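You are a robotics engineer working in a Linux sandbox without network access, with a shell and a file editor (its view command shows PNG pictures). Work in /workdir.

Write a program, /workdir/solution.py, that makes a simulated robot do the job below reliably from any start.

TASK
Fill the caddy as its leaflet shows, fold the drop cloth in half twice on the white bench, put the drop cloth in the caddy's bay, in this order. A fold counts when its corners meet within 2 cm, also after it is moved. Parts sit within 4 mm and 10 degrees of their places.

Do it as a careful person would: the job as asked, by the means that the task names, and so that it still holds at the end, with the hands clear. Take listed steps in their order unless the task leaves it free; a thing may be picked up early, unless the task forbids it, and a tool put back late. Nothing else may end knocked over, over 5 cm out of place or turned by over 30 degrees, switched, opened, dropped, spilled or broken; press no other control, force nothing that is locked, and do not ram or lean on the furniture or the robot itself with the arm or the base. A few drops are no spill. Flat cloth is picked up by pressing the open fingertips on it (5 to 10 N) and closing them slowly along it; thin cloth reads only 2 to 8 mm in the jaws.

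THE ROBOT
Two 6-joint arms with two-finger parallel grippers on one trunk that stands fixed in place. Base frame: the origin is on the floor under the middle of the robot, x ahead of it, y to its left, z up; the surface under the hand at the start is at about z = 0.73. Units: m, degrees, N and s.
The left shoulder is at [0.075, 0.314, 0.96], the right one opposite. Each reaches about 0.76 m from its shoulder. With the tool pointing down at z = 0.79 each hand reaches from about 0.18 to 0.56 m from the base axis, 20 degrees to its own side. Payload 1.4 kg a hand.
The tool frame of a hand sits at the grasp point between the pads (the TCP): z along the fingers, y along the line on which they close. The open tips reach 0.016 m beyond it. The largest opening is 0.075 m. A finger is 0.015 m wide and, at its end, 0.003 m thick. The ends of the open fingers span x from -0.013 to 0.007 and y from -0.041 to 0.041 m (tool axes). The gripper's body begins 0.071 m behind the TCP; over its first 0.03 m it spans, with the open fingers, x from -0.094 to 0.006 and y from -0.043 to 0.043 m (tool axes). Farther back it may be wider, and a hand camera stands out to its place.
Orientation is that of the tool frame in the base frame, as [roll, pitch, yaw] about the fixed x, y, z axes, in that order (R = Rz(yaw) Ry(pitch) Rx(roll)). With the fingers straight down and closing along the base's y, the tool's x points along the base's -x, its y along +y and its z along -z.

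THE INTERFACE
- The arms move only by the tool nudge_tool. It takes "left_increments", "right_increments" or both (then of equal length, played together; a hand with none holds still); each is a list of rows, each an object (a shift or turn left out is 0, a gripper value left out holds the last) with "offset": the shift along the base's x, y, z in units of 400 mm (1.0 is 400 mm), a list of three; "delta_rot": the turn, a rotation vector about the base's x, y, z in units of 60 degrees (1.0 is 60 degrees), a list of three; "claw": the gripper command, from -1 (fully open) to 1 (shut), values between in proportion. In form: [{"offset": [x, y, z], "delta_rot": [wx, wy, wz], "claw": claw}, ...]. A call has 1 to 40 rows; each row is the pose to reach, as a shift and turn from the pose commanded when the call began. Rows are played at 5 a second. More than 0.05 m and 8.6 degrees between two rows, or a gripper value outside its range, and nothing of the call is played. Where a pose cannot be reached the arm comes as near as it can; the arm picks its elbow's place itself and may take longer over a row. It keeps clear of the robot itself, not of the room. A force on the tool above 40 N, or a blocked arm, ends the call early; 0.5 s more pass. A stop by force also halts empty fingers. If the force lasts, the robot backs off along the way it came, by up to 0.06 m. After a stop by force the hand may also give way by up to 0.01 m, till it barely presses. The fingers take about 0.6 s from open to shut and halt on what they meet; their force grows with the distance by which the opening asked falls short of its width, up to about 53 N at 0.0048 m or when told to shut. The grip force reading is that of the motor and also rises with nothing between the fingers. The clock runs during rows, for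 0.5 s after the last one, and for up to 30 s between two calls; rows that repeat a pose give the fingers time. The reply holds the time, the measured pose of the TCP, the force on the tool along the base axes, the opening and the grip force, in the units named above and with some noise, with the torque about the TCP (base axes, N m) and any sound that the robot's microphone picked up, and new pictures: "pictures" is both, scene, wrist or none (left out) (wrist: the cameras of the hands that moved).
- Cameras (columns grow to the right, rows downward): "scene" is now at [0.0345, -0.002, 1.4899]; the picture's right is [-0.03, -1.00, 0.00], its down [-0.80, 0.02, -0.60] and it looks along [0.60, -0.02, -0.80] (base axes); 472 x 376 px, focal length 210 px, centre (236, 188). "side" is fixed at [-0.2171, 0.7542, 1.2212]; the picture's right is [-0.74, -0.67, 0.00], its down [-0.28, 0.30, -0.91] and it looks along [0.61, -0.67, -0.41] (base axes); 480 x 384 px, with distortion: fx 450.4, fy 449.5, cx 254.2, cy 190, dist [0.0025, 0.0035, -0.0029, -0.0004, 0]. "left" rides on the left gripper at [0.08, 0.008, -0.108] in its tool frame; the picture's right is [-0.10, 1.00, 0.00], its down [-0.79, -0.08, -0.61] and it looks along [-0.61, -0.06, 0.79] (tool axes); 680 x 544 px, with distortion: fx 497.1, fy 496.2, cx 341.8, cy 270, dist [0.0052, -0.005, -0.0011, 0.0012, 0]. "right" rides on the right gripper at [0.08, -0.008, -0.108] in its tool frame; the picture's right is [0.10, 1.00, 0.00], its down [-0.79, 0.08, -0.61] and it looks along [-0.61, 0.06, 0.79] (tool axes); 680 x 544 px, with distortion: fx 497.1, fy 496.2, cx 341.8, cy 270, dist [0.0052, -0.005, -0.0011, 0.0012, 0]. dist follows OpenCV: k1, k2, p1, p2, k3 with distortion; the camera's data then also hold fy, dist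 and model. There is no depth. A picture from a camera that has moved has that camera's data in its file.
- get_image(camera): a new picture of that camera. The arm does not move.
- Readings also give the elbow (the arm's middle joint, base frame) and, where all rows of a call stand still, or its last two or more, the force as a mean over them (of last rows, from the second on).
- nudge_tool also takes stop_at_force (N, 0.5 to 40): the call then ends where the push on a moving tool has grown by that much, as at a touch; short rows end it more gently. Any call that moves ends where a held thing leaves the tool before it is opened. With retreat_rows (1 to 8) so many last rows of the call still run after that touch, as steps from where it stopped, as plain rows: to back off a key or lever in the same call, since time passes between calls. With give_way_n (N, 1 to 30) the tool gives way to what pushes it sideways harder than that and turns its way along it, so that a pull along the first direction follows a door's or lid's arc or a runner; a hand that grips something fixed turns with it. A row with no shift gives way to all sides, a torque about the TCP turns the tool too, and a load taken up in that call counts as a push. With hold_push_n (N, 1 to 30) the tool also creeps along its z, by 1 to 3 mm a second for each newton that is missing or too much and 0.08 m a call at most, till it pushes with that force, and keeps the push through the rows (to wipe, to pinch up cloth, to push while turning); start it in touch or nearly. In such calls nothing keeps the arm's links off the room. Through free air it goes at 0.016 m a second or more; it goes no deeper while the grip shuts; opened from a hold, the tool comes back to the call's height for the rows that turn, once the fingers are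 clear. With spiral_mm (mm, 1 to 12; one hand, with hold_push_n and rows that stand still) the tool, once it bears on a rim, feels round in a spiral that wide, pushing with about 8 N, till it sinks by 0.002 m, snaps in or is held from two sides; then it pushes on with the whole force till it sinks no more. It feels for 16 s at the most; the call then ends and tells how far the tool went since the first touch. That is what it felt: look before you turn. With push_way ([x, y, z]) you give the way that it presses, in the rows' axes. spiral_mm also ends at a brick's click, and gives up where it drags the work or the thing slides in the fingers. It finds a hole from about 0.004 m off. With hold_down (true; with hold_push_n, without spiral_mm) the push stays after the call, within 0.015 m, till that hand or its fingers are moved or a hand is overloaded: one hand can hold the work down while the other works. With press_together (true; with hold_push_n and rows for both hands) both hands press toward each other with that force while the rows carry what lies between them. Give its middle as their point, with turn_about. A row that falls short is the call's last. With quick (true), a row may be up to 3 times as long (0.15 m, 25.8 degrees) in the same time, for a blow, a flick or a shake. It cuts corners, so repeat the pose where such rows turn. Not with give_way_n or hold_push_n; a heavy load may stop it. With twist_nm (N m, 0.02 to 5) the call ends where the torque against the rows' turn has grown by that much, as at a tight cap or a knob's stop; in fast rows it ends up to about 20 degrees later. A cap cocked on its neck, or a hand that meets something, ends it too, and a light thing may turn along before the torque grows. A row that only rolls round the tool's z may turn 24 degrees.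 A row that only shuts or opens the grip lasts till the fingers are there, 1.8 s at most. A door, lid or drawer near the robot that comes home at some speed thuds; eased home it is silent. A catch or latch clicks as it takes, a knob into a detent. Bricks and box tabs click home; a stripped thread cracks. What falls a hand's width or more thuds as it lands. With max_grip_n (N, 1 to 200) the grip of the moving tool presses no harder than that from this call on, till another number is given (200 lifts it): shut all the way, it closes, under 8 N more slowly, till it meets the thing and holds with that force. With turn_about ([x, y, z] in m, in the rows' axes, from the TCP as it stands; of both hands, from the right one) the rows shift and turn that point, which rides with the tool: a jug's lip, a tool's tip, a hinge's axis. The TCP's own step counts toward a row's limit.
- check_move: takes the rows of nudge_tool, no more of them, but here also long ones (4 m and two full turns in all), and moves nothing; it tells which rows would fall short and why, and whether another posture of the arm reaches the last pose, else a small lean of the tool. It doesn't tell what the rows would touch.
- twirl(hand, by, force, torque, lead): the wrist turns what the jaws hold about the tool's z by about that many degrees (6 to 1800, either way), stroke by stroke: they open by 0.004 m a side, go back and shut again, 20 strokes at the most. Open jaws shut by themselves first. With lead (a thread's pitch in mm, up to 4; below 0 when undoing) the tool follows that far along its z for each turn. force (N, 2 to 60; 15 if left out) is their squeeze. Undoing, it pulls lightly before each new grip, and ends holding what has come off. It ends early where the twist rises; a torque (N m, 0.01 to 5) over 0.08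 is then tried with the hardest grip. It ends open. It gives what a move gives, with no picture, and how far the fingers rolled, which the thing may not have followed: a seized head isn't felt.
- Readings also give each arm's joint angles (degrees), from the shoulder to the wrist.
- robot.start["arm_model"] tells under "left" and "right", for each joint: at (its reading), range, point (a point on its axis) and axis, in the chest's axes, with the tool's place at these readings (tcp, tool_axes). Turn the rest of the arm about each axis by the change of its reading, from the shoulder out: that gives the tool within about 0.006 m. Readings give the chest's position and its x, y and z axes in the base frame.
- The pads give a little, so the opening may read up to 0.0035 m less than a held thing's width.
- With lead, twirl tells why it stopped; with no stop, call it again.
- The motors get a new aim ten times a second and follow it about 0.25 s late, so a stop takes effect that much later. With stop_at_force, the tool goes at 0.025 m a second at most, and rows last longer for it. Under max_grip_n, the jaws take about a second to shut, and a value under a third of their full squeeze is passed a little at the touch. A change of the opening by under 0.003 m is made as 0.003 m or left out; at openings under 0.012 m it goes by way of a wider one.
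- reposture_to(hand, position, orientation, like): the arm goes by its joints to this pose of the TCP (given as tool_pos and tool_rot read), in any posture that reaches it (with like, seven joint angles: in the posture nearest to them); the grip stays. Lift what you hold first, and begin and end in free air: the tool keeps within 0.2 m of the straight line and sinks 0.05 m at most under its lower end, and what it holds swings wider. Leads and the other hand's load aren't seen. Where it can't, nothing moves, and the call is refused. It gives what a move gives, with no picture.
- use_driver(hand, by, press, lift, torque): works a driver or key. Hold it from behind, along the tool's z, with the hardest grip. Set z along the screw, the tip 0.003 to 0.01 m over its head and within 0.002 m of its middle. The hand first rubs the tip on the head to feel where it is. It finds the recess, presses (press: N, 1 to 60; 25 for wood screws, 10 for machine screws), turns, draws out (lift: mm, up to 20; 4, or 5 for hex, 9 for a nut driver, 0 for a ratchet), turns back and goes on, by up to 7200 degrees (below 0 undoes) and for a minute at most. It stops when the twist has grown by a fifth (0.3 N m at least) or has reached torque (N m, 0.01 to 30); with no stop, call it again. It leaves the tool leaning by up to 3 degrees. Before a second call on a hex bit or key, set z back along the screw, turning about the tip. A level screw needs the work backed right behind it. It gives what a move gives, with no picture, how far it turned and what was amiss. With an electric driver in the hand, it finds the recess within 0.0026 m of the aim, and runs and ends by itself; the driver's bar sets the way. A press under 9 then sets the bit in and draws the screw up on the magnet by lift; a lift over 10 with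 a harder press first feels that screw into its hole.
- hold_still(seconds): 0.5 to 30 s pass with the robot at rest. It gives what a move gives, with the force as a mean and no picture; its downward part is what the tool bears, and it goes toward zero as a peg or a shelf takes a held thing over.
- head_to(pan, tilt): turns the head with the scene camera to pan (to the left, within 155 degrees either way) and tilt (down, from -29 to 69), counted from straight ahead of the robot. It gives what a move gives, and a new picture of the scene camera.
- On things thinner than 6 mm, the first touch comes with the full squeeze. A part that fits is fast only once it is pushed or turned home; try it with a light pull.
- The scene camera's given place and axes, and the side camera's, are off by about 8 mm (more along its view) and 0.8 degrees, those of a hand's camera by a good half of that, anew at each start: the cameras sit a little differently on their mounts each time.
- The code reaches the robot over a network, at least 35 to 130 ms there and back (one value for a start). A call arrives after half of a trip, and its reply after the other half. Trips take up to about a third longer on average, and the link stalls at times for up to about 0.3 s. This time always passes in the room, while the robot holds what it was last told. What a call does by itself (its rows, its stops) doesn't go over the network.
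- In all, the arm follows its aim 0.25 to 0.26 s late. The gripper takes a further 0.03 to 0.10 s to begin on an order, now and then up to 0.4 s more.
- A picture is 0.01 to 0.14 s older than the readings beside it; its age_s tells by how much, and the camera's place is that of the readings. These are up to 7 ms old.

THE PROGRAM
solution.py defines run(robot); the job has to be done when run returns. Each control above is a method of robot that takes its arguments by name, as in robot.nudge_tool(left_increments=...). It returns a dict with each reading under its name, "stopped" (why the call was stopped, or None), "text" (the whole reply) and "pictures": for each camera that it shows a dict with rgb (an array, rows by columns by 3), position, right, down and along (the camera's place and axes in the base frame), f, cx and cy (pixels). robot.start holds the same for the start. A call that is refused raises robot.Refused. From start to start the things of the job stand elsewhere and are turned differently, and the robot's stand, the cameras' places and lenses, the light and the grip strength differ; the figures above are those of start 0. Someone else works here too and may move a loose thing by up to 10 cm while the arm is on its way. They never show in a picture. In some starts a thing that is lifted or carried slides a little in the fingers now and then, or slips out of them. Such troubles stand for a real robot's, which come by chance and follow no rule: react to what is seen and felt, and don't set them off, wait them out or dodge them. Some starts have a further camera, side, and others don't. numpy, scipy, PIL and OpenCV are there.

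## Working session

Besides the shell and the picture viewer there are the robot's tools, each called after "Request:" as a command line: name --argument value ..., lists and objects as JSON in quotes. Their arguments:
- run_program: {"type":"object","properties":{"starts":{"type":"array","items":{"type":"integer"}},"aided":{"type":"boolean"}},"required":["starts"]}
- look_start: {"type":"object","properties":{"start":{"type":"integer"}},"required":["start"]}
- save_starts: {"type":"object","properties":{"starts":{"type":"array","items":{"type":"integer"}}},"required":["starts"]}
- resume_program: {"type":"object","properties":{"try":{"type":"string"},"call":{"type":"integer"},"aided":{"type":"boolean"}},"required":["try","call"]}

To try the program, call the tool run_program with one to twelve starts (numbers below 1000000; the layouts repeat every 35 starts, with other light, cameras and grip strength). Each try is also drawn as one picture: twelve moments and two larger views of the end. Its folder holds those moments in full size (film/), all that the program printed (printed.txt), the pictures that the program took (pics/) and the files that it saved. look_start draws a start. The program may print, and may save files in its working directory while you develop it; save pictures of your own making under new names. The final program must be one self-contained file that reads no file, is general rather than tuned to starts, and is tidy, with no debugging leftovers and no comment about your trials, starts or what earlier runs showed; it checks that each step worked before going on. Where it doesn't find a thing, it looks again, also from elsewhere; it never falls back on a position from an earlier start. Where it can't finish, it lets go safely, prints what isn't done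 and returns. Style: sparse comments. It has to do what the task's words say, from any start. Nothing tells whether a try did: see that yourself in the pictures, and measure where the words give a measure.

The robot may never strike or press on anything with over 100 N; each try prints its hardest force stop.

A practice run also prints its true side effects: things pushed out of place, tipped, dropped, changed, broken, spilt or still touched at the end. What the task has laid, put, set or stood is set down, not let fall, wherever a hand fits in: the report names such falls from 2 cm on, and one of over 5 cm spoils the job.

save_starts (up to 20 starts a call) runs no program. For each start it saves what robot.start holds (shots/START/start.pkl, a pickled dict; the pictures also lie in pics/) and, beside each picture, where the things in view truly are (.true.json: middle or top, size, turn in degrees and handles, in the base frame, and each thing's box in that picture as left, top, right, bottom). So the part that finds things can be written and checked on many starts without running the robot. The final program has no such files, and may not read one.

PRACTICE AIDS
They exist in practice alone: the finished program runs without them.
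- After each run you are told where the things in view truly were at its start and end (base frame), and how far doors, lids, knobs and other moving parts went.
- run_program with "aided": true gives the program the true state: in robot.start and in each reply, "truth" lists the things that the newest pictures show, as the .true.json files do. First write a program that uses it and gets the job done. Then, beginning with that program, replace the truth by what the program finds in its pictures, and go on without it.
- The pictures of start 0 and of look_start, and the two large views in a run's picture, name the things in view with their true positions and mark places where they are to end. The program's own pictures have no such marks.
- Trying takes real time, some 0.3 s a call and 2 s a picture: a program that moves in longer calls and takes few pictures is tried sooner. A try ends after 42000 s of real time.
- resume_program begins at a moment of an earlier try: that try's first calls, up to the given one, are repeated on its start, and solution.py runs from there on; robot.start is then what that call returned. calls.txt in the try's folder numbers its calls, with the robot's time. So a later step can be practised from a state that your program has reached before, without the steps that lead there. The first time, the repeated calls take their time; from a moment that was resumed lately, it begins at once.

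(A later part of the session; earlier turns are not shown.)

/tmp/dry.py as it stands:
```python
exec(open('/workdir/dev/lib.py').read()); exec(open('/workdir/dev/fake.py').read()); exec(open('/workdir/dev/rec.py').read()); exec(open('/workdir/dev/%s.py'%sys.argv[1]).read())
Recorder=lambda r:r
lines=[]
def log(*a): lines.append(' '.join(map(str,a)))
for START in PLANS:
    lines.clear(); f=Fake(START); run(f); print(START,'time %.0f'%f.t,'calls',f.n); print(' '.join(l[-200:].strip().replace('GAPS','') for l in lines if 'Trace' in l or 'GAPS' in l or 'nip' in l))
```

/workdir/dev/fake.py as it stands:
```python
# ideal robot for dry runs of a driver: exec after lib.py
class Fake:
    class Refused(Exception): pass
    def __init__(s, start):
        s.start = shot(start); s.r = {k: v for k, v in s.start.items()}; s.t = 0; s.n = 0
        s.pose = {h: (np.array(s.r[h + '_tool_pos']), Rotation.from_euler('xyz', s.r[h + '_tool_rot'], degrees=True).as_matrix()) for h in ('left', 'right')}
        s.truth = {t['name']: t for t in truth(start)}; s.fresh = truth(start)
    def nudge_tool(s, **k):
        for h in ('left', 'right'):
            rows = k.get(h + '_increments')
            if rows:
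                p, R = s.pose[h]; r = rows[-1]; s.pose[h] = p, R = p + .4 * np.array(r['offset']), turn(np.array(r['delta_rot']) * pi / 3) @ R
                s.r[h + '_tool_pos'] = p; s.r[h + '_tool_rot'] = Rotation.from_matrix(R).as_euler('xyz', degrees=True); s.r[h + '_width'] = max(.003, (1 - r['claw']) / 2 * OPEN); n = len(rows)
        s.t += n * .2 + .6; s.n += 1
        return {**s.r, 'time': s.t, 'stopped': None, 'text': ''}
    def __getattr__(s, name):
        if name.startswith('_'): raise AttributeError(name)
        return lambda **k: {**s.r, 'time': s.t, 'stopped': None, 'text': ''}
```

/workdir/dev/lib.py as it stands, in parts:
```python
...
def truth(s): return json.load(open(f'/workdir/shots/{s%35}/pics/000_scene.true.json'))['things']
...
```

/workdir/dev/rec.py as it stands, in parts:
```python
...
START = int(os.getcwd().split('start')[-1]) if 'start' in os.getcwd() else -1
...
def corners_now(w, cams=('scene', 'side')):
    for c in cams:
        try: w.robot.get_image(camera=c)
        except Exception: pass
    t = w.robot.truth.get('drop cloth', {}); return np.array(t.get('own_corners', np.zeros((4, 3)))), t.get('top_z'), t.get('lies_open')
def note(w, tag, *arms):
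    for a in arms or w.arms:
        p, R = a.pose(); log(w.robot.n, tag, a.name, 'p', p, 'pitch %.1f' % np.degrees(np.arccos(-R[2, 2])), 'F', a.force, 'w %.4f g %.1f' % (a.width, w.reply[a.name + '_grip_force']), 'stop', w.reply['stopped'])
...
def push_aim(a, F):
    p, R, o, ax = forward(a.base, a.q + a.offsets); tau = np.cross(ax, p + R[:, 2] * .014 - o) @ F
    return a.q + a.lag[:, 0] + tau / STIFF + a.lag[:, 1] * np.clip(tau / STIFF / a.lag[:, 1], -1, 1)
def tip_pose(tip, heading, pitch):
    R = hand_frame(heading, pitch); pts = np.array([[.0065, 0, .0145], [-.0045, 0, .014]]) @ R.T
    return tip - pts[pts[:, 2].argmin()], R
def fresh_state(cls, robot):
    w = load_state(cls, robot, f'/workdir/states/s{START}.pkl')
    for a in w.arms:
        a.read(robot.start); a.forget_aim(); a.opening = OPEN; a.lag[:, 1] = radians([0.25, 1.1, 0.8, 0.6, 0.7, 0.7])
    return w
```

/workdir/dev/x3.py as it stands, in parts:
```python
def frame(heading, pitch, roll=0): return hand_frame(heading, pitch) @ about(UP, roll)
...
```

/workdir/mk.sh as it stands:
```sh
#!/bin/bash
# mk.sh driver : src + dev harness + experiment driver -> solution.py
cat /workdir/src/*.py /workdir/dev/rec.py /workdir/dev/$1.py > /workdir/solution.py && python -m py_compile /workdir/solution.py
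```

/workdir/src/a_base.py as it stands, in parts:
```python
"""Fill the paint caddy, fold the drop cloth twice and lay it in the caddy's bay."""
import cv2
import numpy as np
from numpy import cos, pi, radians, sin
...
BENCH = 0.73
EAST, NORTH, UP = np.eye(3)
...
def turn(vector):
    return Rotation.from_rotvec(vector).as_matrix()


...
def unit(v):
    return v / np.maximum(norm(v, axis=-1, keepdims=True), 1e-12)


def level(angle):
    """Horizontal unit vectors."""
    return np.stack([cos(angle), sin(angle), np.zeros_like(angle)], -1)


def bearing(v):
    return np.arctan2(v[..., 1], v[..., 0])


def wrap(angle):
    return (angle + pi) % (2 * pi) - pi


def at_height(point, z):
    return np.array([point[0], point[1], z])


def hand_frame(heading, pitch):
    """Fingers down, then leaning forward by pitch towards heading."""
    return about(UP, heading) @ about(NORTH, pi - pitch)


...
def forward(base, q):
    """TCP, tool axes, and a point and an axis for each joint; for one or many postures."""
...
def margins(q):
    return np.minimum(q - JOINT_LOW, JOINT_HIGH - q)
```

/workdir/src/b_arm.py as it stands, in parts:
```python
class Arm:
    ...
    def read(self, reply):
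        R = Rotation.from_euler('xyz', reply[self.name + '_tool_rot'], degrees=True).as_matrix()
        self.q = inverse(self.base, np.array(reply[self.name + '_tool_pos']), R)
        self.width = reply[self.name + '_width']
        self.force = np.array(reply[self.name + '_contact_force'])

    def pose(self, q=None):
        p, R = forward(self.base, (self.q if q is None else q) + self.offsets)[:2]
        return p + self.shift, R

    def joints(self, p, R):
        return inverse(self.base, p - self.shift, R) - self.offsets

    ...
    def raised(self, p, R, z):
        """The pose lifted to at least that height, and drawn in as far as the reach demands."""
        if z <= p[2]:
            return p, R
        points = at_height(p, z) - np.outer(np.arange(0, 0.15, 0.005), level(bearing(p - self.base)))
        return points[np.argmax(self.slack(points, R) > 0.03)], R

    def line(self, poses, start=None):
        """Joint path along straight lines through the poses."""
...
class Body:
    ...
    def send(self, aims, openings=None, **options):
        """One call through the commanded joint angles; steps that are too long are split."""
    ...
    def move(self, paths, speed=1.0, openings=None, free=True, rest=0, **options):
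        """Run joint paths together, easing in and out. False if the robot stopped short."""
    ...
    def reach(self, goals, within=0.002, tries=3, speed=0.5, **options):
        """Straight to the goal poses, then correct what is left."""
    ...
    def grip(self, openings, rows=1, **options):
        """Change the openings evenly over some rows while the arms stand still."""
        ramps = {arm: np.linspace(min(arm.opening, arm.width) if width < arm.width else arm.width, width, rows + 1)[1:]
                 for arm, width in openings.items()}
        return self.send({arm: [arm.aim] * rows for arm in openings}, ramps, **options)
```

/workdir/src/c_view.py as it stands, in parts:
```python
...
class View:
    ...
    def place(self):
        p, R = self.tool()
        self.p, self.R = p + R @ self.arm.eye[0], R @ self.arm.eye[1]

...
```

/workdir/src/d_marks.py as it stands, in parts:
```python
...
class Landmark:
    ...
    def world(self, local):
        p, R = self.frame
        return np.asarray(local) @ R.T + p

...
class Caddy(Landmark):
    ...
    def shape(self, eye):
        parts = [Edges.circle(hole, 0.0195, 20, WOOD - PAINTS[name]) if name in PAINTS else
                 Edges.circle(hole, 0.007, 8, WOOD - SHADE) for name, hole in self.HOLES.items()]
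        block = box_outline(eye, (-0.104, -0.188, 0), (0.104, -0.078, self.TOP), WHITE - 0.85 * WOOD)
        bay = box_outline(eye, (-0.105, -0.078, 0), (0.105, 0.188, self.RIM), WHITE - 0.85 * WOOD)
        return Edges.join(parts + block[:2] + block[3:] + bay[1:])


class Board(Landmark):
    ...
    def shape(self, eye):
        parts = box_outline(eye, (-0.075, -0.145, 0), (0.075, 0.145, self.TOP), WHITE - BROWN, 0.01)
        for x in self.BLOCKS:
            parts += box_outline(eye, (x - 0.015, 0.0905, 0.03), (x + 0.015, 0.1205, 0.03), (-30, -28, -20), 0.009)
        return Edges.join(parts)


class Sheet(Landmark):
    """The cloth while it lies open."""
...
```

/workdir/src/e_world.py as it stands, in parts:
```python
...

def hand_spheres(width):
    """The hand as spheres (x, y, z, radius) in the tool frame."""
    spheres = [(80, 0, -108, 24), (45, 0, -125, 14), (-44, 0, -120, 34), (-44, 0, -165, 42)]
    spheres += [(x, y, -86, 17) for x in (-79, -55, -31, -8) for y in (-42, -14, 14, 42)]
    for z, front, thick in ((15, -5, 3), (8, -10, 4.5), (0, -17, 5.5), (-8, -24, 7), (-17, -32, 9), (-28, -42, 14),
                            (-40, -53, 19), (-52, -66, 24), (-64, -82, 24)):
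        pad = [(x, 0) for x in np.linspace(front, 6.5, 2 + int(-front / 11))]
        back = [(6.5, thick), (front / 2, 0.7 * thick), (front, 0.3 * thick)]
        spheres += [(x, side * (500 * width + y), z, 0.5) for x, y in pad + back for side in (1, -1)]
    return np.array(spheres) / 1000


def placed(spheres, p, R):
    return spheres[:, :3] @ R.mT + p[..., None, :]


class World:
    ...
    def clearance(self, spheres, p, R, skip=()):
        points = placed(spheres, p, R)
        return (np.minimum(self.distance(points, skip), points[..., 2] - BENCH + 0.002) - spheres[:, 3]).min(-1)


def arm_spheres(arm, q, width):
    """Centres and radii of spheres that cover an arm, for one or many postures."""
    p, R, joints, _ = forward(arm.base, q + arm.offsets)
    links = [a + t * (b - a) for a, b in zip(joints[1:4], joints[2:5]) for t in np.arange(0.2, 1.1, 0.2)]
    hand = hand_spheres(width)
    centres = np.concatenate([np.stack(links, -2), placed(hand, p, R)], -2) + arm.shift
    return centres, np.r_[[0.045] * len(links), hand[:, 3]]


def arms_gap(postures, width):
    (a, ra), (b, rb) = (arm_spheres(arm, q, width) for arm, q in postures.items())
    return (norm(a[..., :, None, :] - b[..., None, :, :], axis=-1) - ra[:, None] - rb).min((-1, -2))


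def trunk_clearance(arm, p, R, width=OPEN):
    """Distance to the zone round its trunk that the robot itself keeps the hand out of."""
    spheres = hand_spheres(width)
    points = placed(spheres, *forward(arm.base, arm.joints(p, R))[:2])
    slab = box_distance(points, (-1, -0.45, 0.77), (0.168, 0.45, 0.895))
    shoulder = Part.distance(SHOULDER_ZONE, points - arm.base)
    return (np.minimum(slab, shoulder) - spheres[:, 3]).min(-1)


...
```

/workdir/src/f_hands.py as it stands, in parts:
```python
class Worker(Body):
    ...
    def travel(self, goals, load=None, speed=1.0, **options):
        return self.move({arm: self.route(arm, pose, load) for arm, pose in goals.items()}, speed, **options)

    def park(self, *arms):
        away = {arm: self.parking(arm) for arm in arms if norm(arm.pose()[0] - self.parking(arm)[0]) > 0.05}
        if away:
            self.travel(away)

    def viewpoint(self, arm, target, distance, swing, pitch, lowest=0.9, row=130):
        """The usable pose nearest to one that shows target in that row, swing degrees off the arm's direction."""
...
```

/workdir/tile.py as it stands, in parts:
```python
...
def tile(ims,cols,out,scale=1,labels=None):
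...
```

View /tmp/s.png

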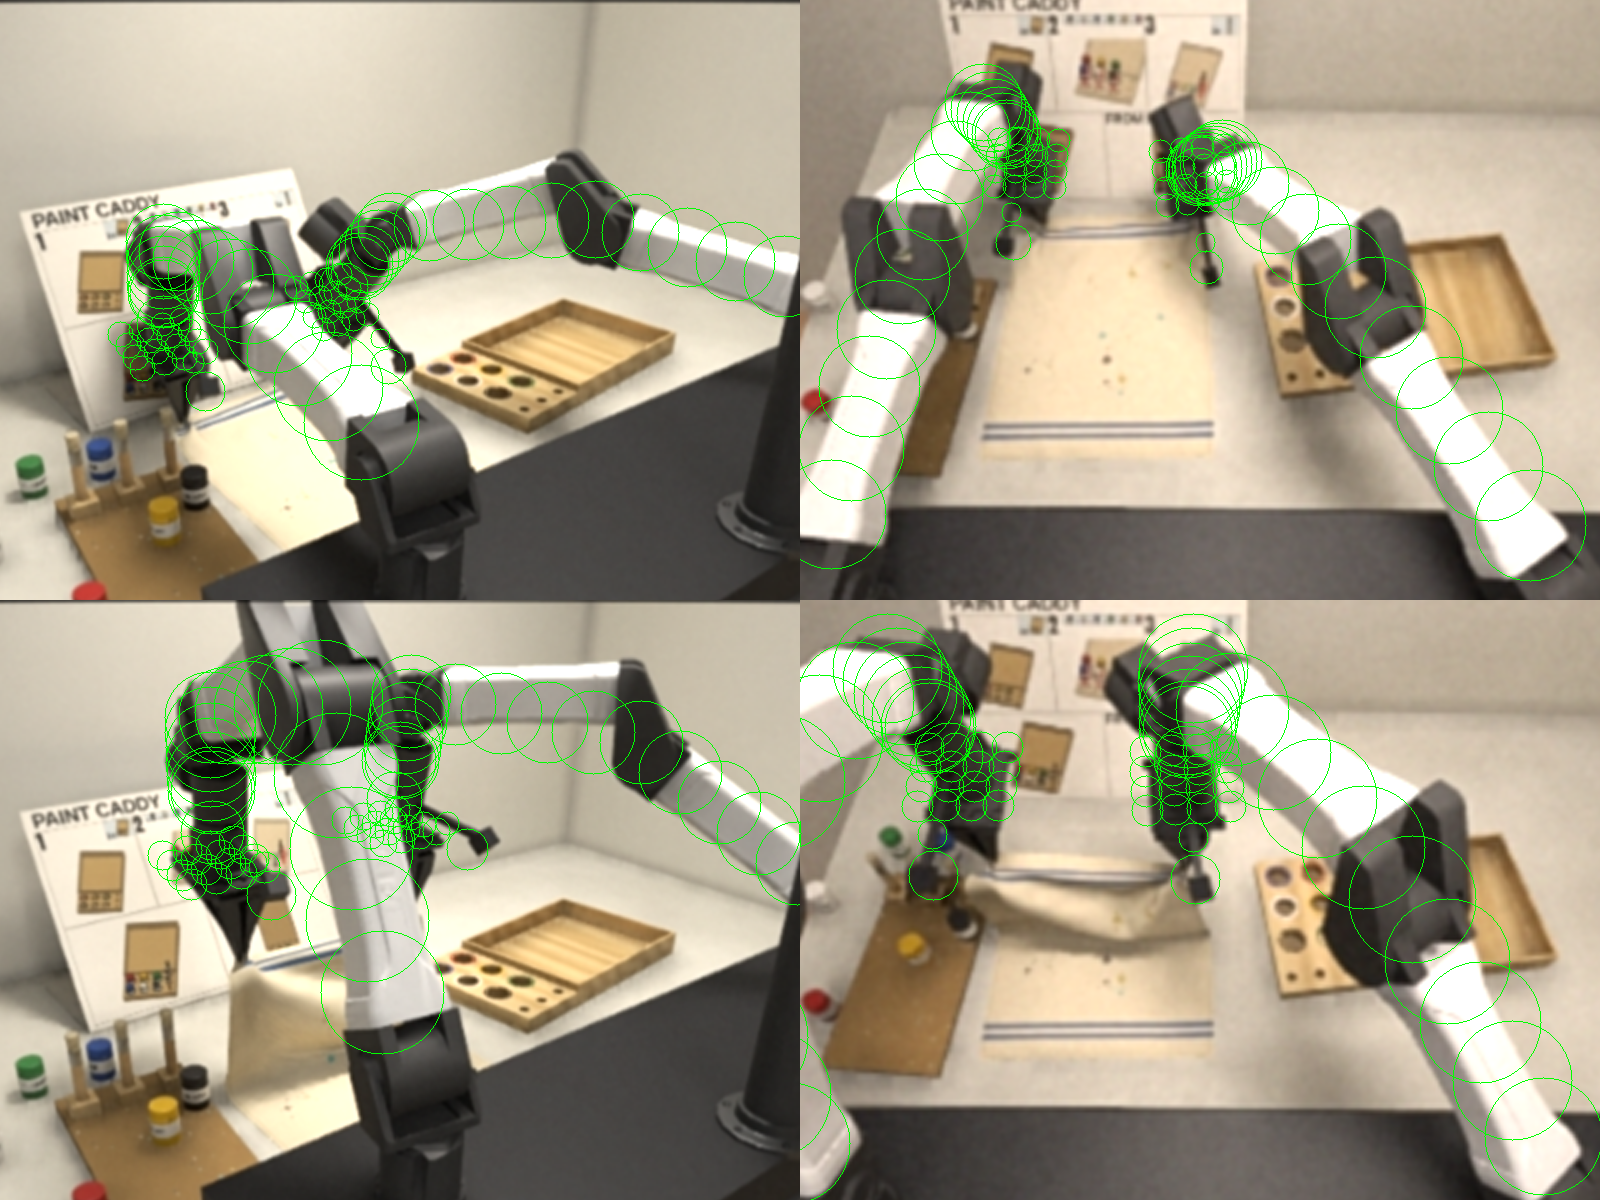

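```bash
cd /workdir; python - <<'E'
s=open('/workdir/src/e_world.py').read()
a=s.index('def arm_spheres');b=s.index('def trunk_clearance')
s=s[:a]+'''def arm_spheres(arm, q, width):
    """Centres and radii of spheres that cover an arm, for one or many postures."""
    p, R, (_, shoulder, elbow, knuckle, wrist, _), axes = forward(arm.base, q + arm.offsets)
    knob = elbow + 0.06 * unit(np.cross(knuckle - elbow, axes[2]))
    links = [(a + t * (b - a), r) for a, b, r in ((shoulder, elbow, 0.04), (knob, knuckle, 0.035)) for t in (0.2, 0.4, 0.6, 0.8)]
    links += [(elbow, 0.055), (knob, 0.048), (knuckle, 0.045), (wrist, 0.04), (wrist + 0.06 * axes[4], 0.038)]
    hand = hand_spheres(width)
    hand = hand[(hand[:, 3] > 0.01) | (np.arange(len(hand)) % 3 == 0)]
    centres = np.concatenate([np.stack([centre for centre, _ in links], -2), placed(hand, p, R)], -2)
    return centres + arm.shift, np.r_[[r for _, r in links], hand[:, 3]]


def arms_gap(postures, width):
    (a, ra), (b, rb) = (arm_spheres(arm, q, width) for arm, q in postures.items())
    squares = (a * a).sum(-1)[..., None] + (b * b).sum(-1)[..., None, :] - 2 * a @ b.mT
    return (np.sqrt(np.abs(squares)) - ra[:, None] - rb).min((-1, -2))


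'''+s[b:]
s=s.replace("def hand_spheres(width):","@cache\ndef hand_spheres(width):")
open('/workdir/src/e_world.py','w').write(s)
s=open('/workdir/src/a_base.py').read()
s=s.replace("import cv2\n","from functools import cache\n\nimport cv2\n")
open('/workdir/src/a_base.py','w').write(s)
E
cat > src/p_cloth.py <<'E'


# ------------------------------------------------------------------- cloth

def attitude(heading, lean, towards=None):
    """A hand's heading, and the level vector by which its fingers lean."""
    return np.r_[heading, lean * level(heading if towards is None else towards)[:2]]


def attitude_of(R):
    lean = np.arccos(-R[2, 2]) * unit(R[:2, 2])
    return np.r_[bearing(-turn([-lean[1], lean[0], 0]) @ R[:, 0]), lean]


def tip_pose(tips, attitudes):
    """Tool poses whose fingertips rest on these points."""
    heading, x, y = np.moveaxis(attitudes, -1, 0)
    R = turn(np.stack([y, -x, 0 * x], -1)) @ hand_frame(heading, 0)
    return tips - R @ [0.001, 0, 0.0145] + UP * 0.0055 * np.abs(R[..., 2, :1]), R


def fit_attitudes(world, tips, wishes, weights, width, rolls=None):
    """Hand attitudes along the ways of the fingertips, as near to the wishes as reach and room allow.

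    With rolls, the closing lines keep these slopes. Gives the poses and the worst shortfall in metres.
    """
    arms, wish = list(tips), np.array(list(wishes.values()))
    spheres = hand_spheres(width)
    spheres = spheres[spheres[:, 2] < -0.01]

    def shortfalls(attitudes):
        poses = {arm: tip_pose(tips[arm], a) for arm, a in zip(arms, attitudes)}
        postures = {arm: arm.joints(*pose) for arm, pose in poses.items()}
        lacks = [0.03 - arms_gap(postures, width)] if len(arms) > 1 else []
        for arm, (p, R) in poses.items():
            lacks += [*(0.1 * (0.16 - margins(postures[arm]))).T, 0.016 - trunk_clearance(arm, p, R, width),
                      0.018 - world.clearance(spheres, p, R)]
        return np.maximum(lacks, 0), poses

    def residuals(x):
        attitudes = wish + (x - 10).reshape(wish.shape)
        lacks, poses = shortfalls(attitudes)
        slopes = [30 * (poses[arm][1][:, 2, 1] - roll) for arm, roll in (rolls or {}).items()]
        bends = 2 * np.diff(attitudes - wish, axis=1, prepend=(attitudes - wish)[:, :1])
        return np.vstack([150 * lacks, *slopes, *((attitudes - wish) * weights).mT, *bends.mT]).T.ravel()

    x = np.full(wish.size, 10.0)
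    count = wish.shape[1]
    near = np.eye(count) + np.eye(count, k=-1)
    pattern = np.tile(np.kron(near, np.ones((len(residuals(x)) // count, 3))), len(arms))
    x = least_squares(residuals, x, jac_sparsity=pattern, diff_step=1e-3, max_nfev=40, ftol=1e-3).x
    lacks, poses = shortfalls(wish + (x - 10).reshape(wish.shape))
    return poses, lacks.max()
E
cat > dev/x4.py <<'E'
def show(w, tag, cams=('scene',)):
    c, top, op = corners_now(w, cams); log('   CLOTH', tag, w.robot.n, 't %.0f' % w.reply['time'], c.round(3).tolist(), top, op); return c
def plan(w, *a, **k):
    t = time.time(); poses, lack = fit_attitudes(w.world, *a, **k)
    log('   GAPS %.3f %.1fs' % (lack, time.time() - t), [[np.degrees(attitude_of(R[i])).round().astype(int).tolist() for i in sorted({0, len(R) // 2, len(R) - 1})] for p, R in poses.values()]); return poses
class Nip:
    def __init__(s, a, corner, e1, e2, alpha, along, inside, g=.006, tilt=1.5, wish=0):
        s.a, s.along, s.inside, s.e1, s.e2, s.g = a, along, inside, e1, e2, g; s.point = corner + along * e1 + inside * e2
        u = cos(radians(alpha)) * e2 + sin(radians(alpha)) * e1
        radial = bearing(corner - a.base); s.heading = radial + wrap(2 * (bearing(u) + pi / 2 - radial)) / 2
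        s.sign = np.sign(u @ level(s.heading + pi / 2)); s.roll = s.sign * radians(tilt); s.wish = attitude(s.heading, radians(wish)); s.set(u)
    def set(s, u):
        s.u = u; al = np.arctan2(u @ s.e1, u @ s.e2)
        s.opening = min(s.inside / max(cos(al), 1e-3), s.along / max(sin(al), 1e-3)) + s.g + .004 * abs(sin(4 * al)); s.mid = s.point - u * s.opening / 2
def pinch(w, nips, force=6, shift=1., rows=6, order=None):
    arms = [n.a for n in nips]
    poses = plan(w, {n.a: n.mid + np.outer([0, .02], UP) for n in nips}, {n.a: [n.wish] * 2 for n in nips}, [2, .5, .5], .04, {n.a: n.roll for n in nips})
    for n in nips:
        R = poses[n.a][1][0]; n.set(unit(R[:, 1] * [1, 1, 0]) * n.sign); n.att = attitude_of(R); n.pose = tip_pose(n.mid, n.att)
    at = lambda dz: {n.a: n.a.raised(*n.pose, n.pose[0][2] + dz) for n in nips}
    for group in order or [arms]:
        w.travel({a: at(.035)[a] for a in group}, openings={n.a: n.opening for n in nips})
    w.reach(at(.012), tries=1); w.reach(at(.003), .0015, speed=.25, pictures='wrist'); note(w, 'over', *arms)
    log('   goal', [n.pose[0] for n in nips], [round(n.opening, 4) for n in nips])
    q0 = {a: a.aim for a in arms}; goal = {a: push_aim(a, -force * UP) for a in arms}
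    w.send({a: list(np.linspace(a.aim, goal[a], 5)[1:]) for a in arms}); note(w, 'pressed', *arms)
    dq = {}
    for n in nips:
        p, R = n.a.pose(); dq[n.a] = n.a.joints(p + shift * n.u * n.opening / 2, R) - n.a.q
    t = np.arange(1, rows + 1) / rows
    ok = w.send({a: list(goal[a] + np.outer(t, dq[a])) for a in arms}, {n.a: n.opening * (1 - t) for n in nips}); note(w, 'closed', *arms)
    if ok: w.send({a: list(np.linspace(a.aim, q0[a] + dq[a], 3)) for a in arms}, pictures='wrist')
    else: w.grip({a: 0 for a in arms}, 2, pictures='wrist')
    note(w, 'eased', *arms)
def sweep_tips(w, tips, ends, parts, speed=.5, settle=True):
    N = len(next(iter(tips.values()))); t = np.linspace(0, 1, N)[:, None]
    wishes = {}
    for a in tips:
        now = attitude_of(a.pose()[1]); wishes[a] = now + (ends[a] - now) * t
    weights = np.full((N, 3), .3); weights[0] = 10; weights[-1] = 1.5, .7, .7
    poses = plan(w, tips, wishes, weights, 0.); first = 1
    for last in parts:
        w.move({a: a.line(list(zip(p[first:last], R[first:last]))) for a, (p, R) in poses.items()}, speed, pictures='wrist'); note(w, 'arc %d' % last, *tips); c = show(w, 'arc'); first = last
    if settle:
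        w.reach({a: (p[-1], R[-1]) for a, (p, R) in poses.items()}, .002, tries=2, speed=.2); note(w, 'placed', *tips); log('   goal', [p[-1] for p, R in poses.values()])
    return c
def tip_now(a): p, R = a.pose(); return p + R @ [.001, 0, .0145]
def let_go(w, arms, opening):
    w.grip({a: opening for a in arms}, 3, pictures='wrist')
    w.move({a: a.line([a.raised(*a.pose(), a.pose()[0][2] + dz) for dz in (.03, .07)]) for a in arms}, .4, pictures='wrist')
def tent(t, L, top=.85): return .006 + min(top * L, 2 * L * t + .015 * (t > 0), 1.8 * L * (1 - t))
def fold1(w, left, right):
    sh = w.world.sheet; hx, hy = Sheet.HALF; ex, ey = sh.frame[1].T[:2]; par = {w.left: left, w.right: right}
    w.park(*w.arms)
    nips = {a: Nip(a, sh.world([hx, a.side * hy, .001]), -ex, -a.side * ey, *par[a][:3], wish=15) for a in w.arms}
    pinch(w, list(nips.values())); show(w, 'pinched')
    drag = max(0, .285 - (sh.place[0] - hx)); X = .075 if drag > 0 else .11
    c = sweep_tips(w, {a: np.array([n.point + (drag - X) * k ** 1.5 * ex + .16 * k * UP + .002 * k * -a.side * ey for k in (0, .15, .4, .7, 1)]) for a, n in nips.items()}, {a: n.att for a, n in nips.items()}, [5], settle=False)
    c0 = np.array(true_cloth)[:2]; moved = c[:2] - c0; log('   drag', drag, moved)
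    if isinstance(w.robot, Fake): moved = [drag * ex] * 2
    ends = {a: sh.world([-hx + nips[a].along, a.side * (hy - nips[a].inside - .002), 0]) + m for a, m in zip(w.arms, moved)}
    way = lambda a, t: at_height(ends[a] * t + (1 - t) * (nips[a].point + drag * ex), BENCH + tent(t, hx - nips[a].along))
    sweep_tips(w, {a: np.array([tip_now(a)] + [way(a, t) for t in (.35, .45, .55, .65, .75, .85, .93, 1)]) for a in w.arms}, {a: attitude(radians(-a.side * par[a][3]), radians(par[a][4])) for a in w.arms}, [6, 9])
    let_go(w, w.arms, .035)
    c = show(w, 'FOLD1'); log('   FOLD1 errors', left, c[3] - c[0], right, c[2] - c[1])
    w.off = sh.world([-hx, hy, 0]) - c0[0], sh.world([-hx, -hy, 0]) - c0[1]
    w.park(*w.arms); return c
def fold2(w, c, near, far):
    L, R_ = w.arms; sh = w.world.sheet; ex, ey = sh.frame[1].T[:2]; hy = Sheet.HALF[1]
    if isinstance(w.robot, Fake): c = (c + max(0, .285 - c[0][0]) * ex)[[0, 1, 1, 0]]
    c = c + np.mean(w.off, 0) * [1, 1, 0]; pair, goal = (c[0] + c[3]) / 2, (c[1] + c[2]) / 2
    if norm(c[0] - c[3]) > .04 or norm(c[1] - c[2]) > .05: return log('fold 1 too bad')
    sp = .197; par = {R_: near, L: far}
    nips = {R_: Nip(R_, at_height(pair, .732), ex, -ey, *near[:3], g=.006 + norm(c[0] - c[3]) / 2, tilt=3, wish=30), L: Nip(L, at_height(pair + sp * ex, .732), -ex, -ey, *far[:3], tilt=3, wish=10)}
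    pinch(w, list(nips.values()), order=[[L], [R_]]); show(w, 'pinched')
    ends = {R_: goal + near[1] * ex + near[2] * ey, L: goal + (sp - far[1] - .004) * ex + far[2] * ey}
    way = lambda a, t: at_height(ends[a] * t + (1 - t) * nips[a].point, BENCH + .004 + tent(t, hy - nips[a].inside))
    sweep_tips(w, {a: np.array([way(a, t) for t in (0, .04, .15, .3, .45, .6, .75, .88, 1)]) for a in nips}, {a: attitude(radians(par[a][3]), radians(par[a][4]), radians(-60 * a.side)) for a in nips}, [5, 7, 9])
    let_go(w, w.arms, .04)
    c = show(w, 'FOLD2'); log('   FOLD2 spread %.3f' % max(norm(p - q) for p in c for q in c), near, far)
    w.park(L)
    w.travel({R_: w.viewpoint(R_, goal + .09 * ex + .07 * ey, .25, 0, 0, lowest=.82)}, pictures='wrist'); show(w, 'end')
if 'Fake' not in globals(): Fake = int
PLANS = {1: (((0, .012, .025, 0, 30), (45, .018, .018, 110, 10)), ((55, .024, .022, 0, 10), (30, .02, .025, -10, 30))),
         2: (((0, .012, .025, 90, 10), (30, .016, .020, 90, 30)), ((55, .03, .028, 10, 10), (0, .02, .03, -20, 30))),
         3: (((0, .010, .018, 60, 0), (0, .012, .025, 90, 10)), ((45, .024, .024, -20, 10), (45, .022, .022, -30, 30))),
         6: (((0, .012, .02, 110, 0), (20, .014, .022, 90, 30)), ((45, .02, .02, -30, 10), (30, .02, .025, -30, 30))),
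         9: (((15, .014, .022, 90, 20), (45, .024, .024, 90, 10)), ((55, .024, .022, 0, 15), (0, .02, .03, -20, 30))),
         12: (((0, .012, .03, 100, 10), (45, .018, .018, 45, 0)), ((45, .03, .03, -20, 15), (45, .022, .022, -30, 30))),
         13: (((0, .012, .018, 0, 0), (35, .016, .020, 110, 30)), ((60, .028, .02, 0, 10), (30, .02, .025, 0, 30))),
         16: (((20, .014, .02, 70, 10), (0, .012, .025, 110, 40)), ((45, .024, .024, 45, 10), (45, .022, .022, -45, 30)))}
def run(robot):
    global true_cloth
    w = fresh_state(Worker, Recorder(robot)); t0 = time.time(); true_cloth = w.robot.truth['drop cloth']['own_corners']
    w.robot.head_to(pan=0, tilt=60)
    try:
        c = fold1(w, *PLANS[START][0]); log('real %.0f' % (time.time() - t0)); fold2(w, c, *PLANS[START][1])
    except Exception:
        log(traceback.format_exc()); print('ERR')
    log('real %.0f' % (time.time() - t0))
E
sed -i '/^def tip_pose/,$!b' dev/rec.py; python - <<'E'
s=open('/workdir/dev/rec.py').read()
a=s.index('def tip_pose');b=s.index('def fresh_state')
open('/workdir/dev/rec.py','w').write(s[:a]+s[b:])
E
sed -i "s/print(' '.join(l\[-200:\].strip().replace('GAPS','')/print('\\\\n'.join(l[-400:].strip().replace('GAPS','').replace(', ',',')/" /tmp/dry.py; OMP_NUM_THREADS=1 python /tmp/dry.py x4
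```

```text
1 time 73 calls 31
 0.000 0.8s [[[0,15,-1],[0,15,-1]],[[45,10,12],[45,10,12]]]
 0.000 3.5s [[[1,15,-2],[24,20,5],[29,27,11]],[[46,10,13],[72,8,18],[75,12,23]]]
 0.000 3.0s [[[28,26,11],[13,20,4],[-1,3,-3]],[[73,12,24],[92,4,16],[110,-3,9]]]
 0.000 0.8s [[[55,20,23],[55,20,23]],[[-30,2,-5],[-30,3,-5]]]
 0.000 1.8s [[[55,20,23],[28,17,20],[0,10,13]],[[-31,2,-6],[-22,10,-21],[-11,15,-32]]]
2 time 74 calls 33
 0.000 2.3s [[[2,34,0],[3,36,0]],[[30,21,14],[30,22,14]]]
 0.000 0.1s [[[2,34,-1],[2,34,0],[2,34,0]],[[30,21,15],[30,21,14],[30,21,14]]]
 0.000 0.2s [[[2,35,0],[-44,18,-5],[-90,0,-10]],[[29,22,14],[59,11,22],[90,0,30]]]
 0.000 1.0s [[[59,25,36],[59,25,35]],[[0,2,-3],[0,2,-3]]]
 0.002 0.9s [[[59,29,37],[35,21,27],[11,13,14]],[[-1,0,-5],[-12,8,-19],[-21,13,-31]]]
3 time 75 calls 31
 0.000 1.5s [[[2,39,0],[1,41,-1]],[[-1,43,1],[-1,43,1]]]
 0.000 0.4s [[[2,40,-1],[2,40,-1],[2,40,-1]],[[-2,43,1],[-1,43,1],[-1,43,1]]]
 0.000 0.1s [[[2,40,-1],[-29,20,0],[-60,0,0]],[[-2,45,1],[44,22,6],[90,0,10]]]
 0.010 0.6s [[[45,23,19],[45,23,19]],[[-45,6,-9],[-46,9,-12]]]
 0.000 3.9s [[[45,23,19],[13,15,15],[-20,14,10]],[[-45,6,-9],[-38,10,-19],[-27,8,-31]]]
6 time 80 calls 32
 0.009 1.1s [[[29,42,20],[29,42,21]],[[38,27,23],[40,27,24]]]
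 0.003 0.4s [[[30,42,16],[29,41,19],[29,41,19]],[[38,27,23],[38,27,23],[38,27,23]]]
 0.000 0.1s [[[30,42,19],[-40,21,9],[-110,0,0]],[[36,28,22],[63,14,26],[90,0,30]]]
 0.014 0.4s [[[46,22,19],[46,22,19]],[[-29,13,-10],[-26,14,-10]]]
 0.001 3.1s [[[46,23,19],[9,16,14],[-30,12,10]],[[-30,12,-11],[-31,13,-20],[-30,11,-28]]]
9 time 75 calls 34
 0.017 1.3s [[[-9,33,-7],[-9,33,-7]],[[52,22,31],[53,20,29]]]
 0.002 0.3s [[[-9,33,-7],[-9,33,-7],[-9,33,-7]],[[53,21,29],[53,22,29],[52,22,29]]]
 0.000 0.1s [[[-9,35,-7],[-50,17,-14],[-90,0,-20]],[[51,22,29],[71,11,20],[90,0,10]]]
 0.001 0.9s [[[56,27,34],[56,28,35]],[[-9,14,-5],[-6,12,-4]]]
 0.002 1.9s [[[56,29,36],[28,20,25],[1,12,13]],[[-10,13,-7],[-16,13,-17],[-20,13,-26]]]
12 time 75 calls 32
 0.000 0.5s [[[1,25,-1],[1,25,-1]],[[45,24,26],[46,24,27]]]
 0.000 0.1s [[[0,25,-1],[0,25,-1],[1,25,-1]],[[46,23,27],[45,24,26],[45,24,26]]]
 0.000 0.2s [[[0,26,-2],[-50,12,-6],[-100,-2,-10]],[[44,23,26],[45,12,13],[45,0,0]]]
 0.000 1.0s [[[45,23,19],[45,23,19]],[[-45,0,-5],[-45,1,-5]]]
 0.000 3.4s [[[46,23,19],[12,18,17],[-20,18,15]],[[-45,0,-5],[-38,7,-16],[-29,9,-28]]]
13 time 73 calls 31
 0.007 2.4s [[[0,22,-2],[0,23,-2]],[[70,15,44],[59,20,36]]]
 0.005 3.1s [[[0,22,-2],[0,22,-2],[0,22,-2]],[[75,13,43],[70,15,44],[70,15,44]]]
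 0.000 0.2s [[[0,24,-2],[0,12,-1],[0,0,0]],[[69,15,44],[89,2,36],[110,-10,28]]]
 0.004 1.4s [[[62,18,27],[62,18,27]],[[-41,-8,3],[-38,-5,0]]]
 0.000 3.6s [[[62,19,27],[32,17,23],[0,11,16]],[[-41,-8,4],[-22,6,-16],[-2,18,-34]]]
16 time 74 calls 31
 0.000 1.1s [[[-13,27,-8],[-13,28,-8]],[[1,29,2],[1,29,2]]]
 0.000 0.4s [[[-13,26,-8],[-13,26,-8],[-13,27,-8]],[[0,30,2],[0,30,2],[1,29,2]]]
 0.000 1.2s [[[-13,26,-7],[-41,15,-8],[-70,3,-9]],[[1,29,2],[55,9,15],[110,-10,27]]]
 0.000 0.9s [[[46,23,19],[46,23,19]],[[-45,2,-6],[-45,2,-6]]]
 0.000 0.6s [[[46,24,19],[46,20,14],[47,18,8]],[[-45,2,-6],[-45,8,-16],[-44,9,-25]]]
```

```bash
cd /workdir; ./mk.sh x4
```

```text
(no output)
```

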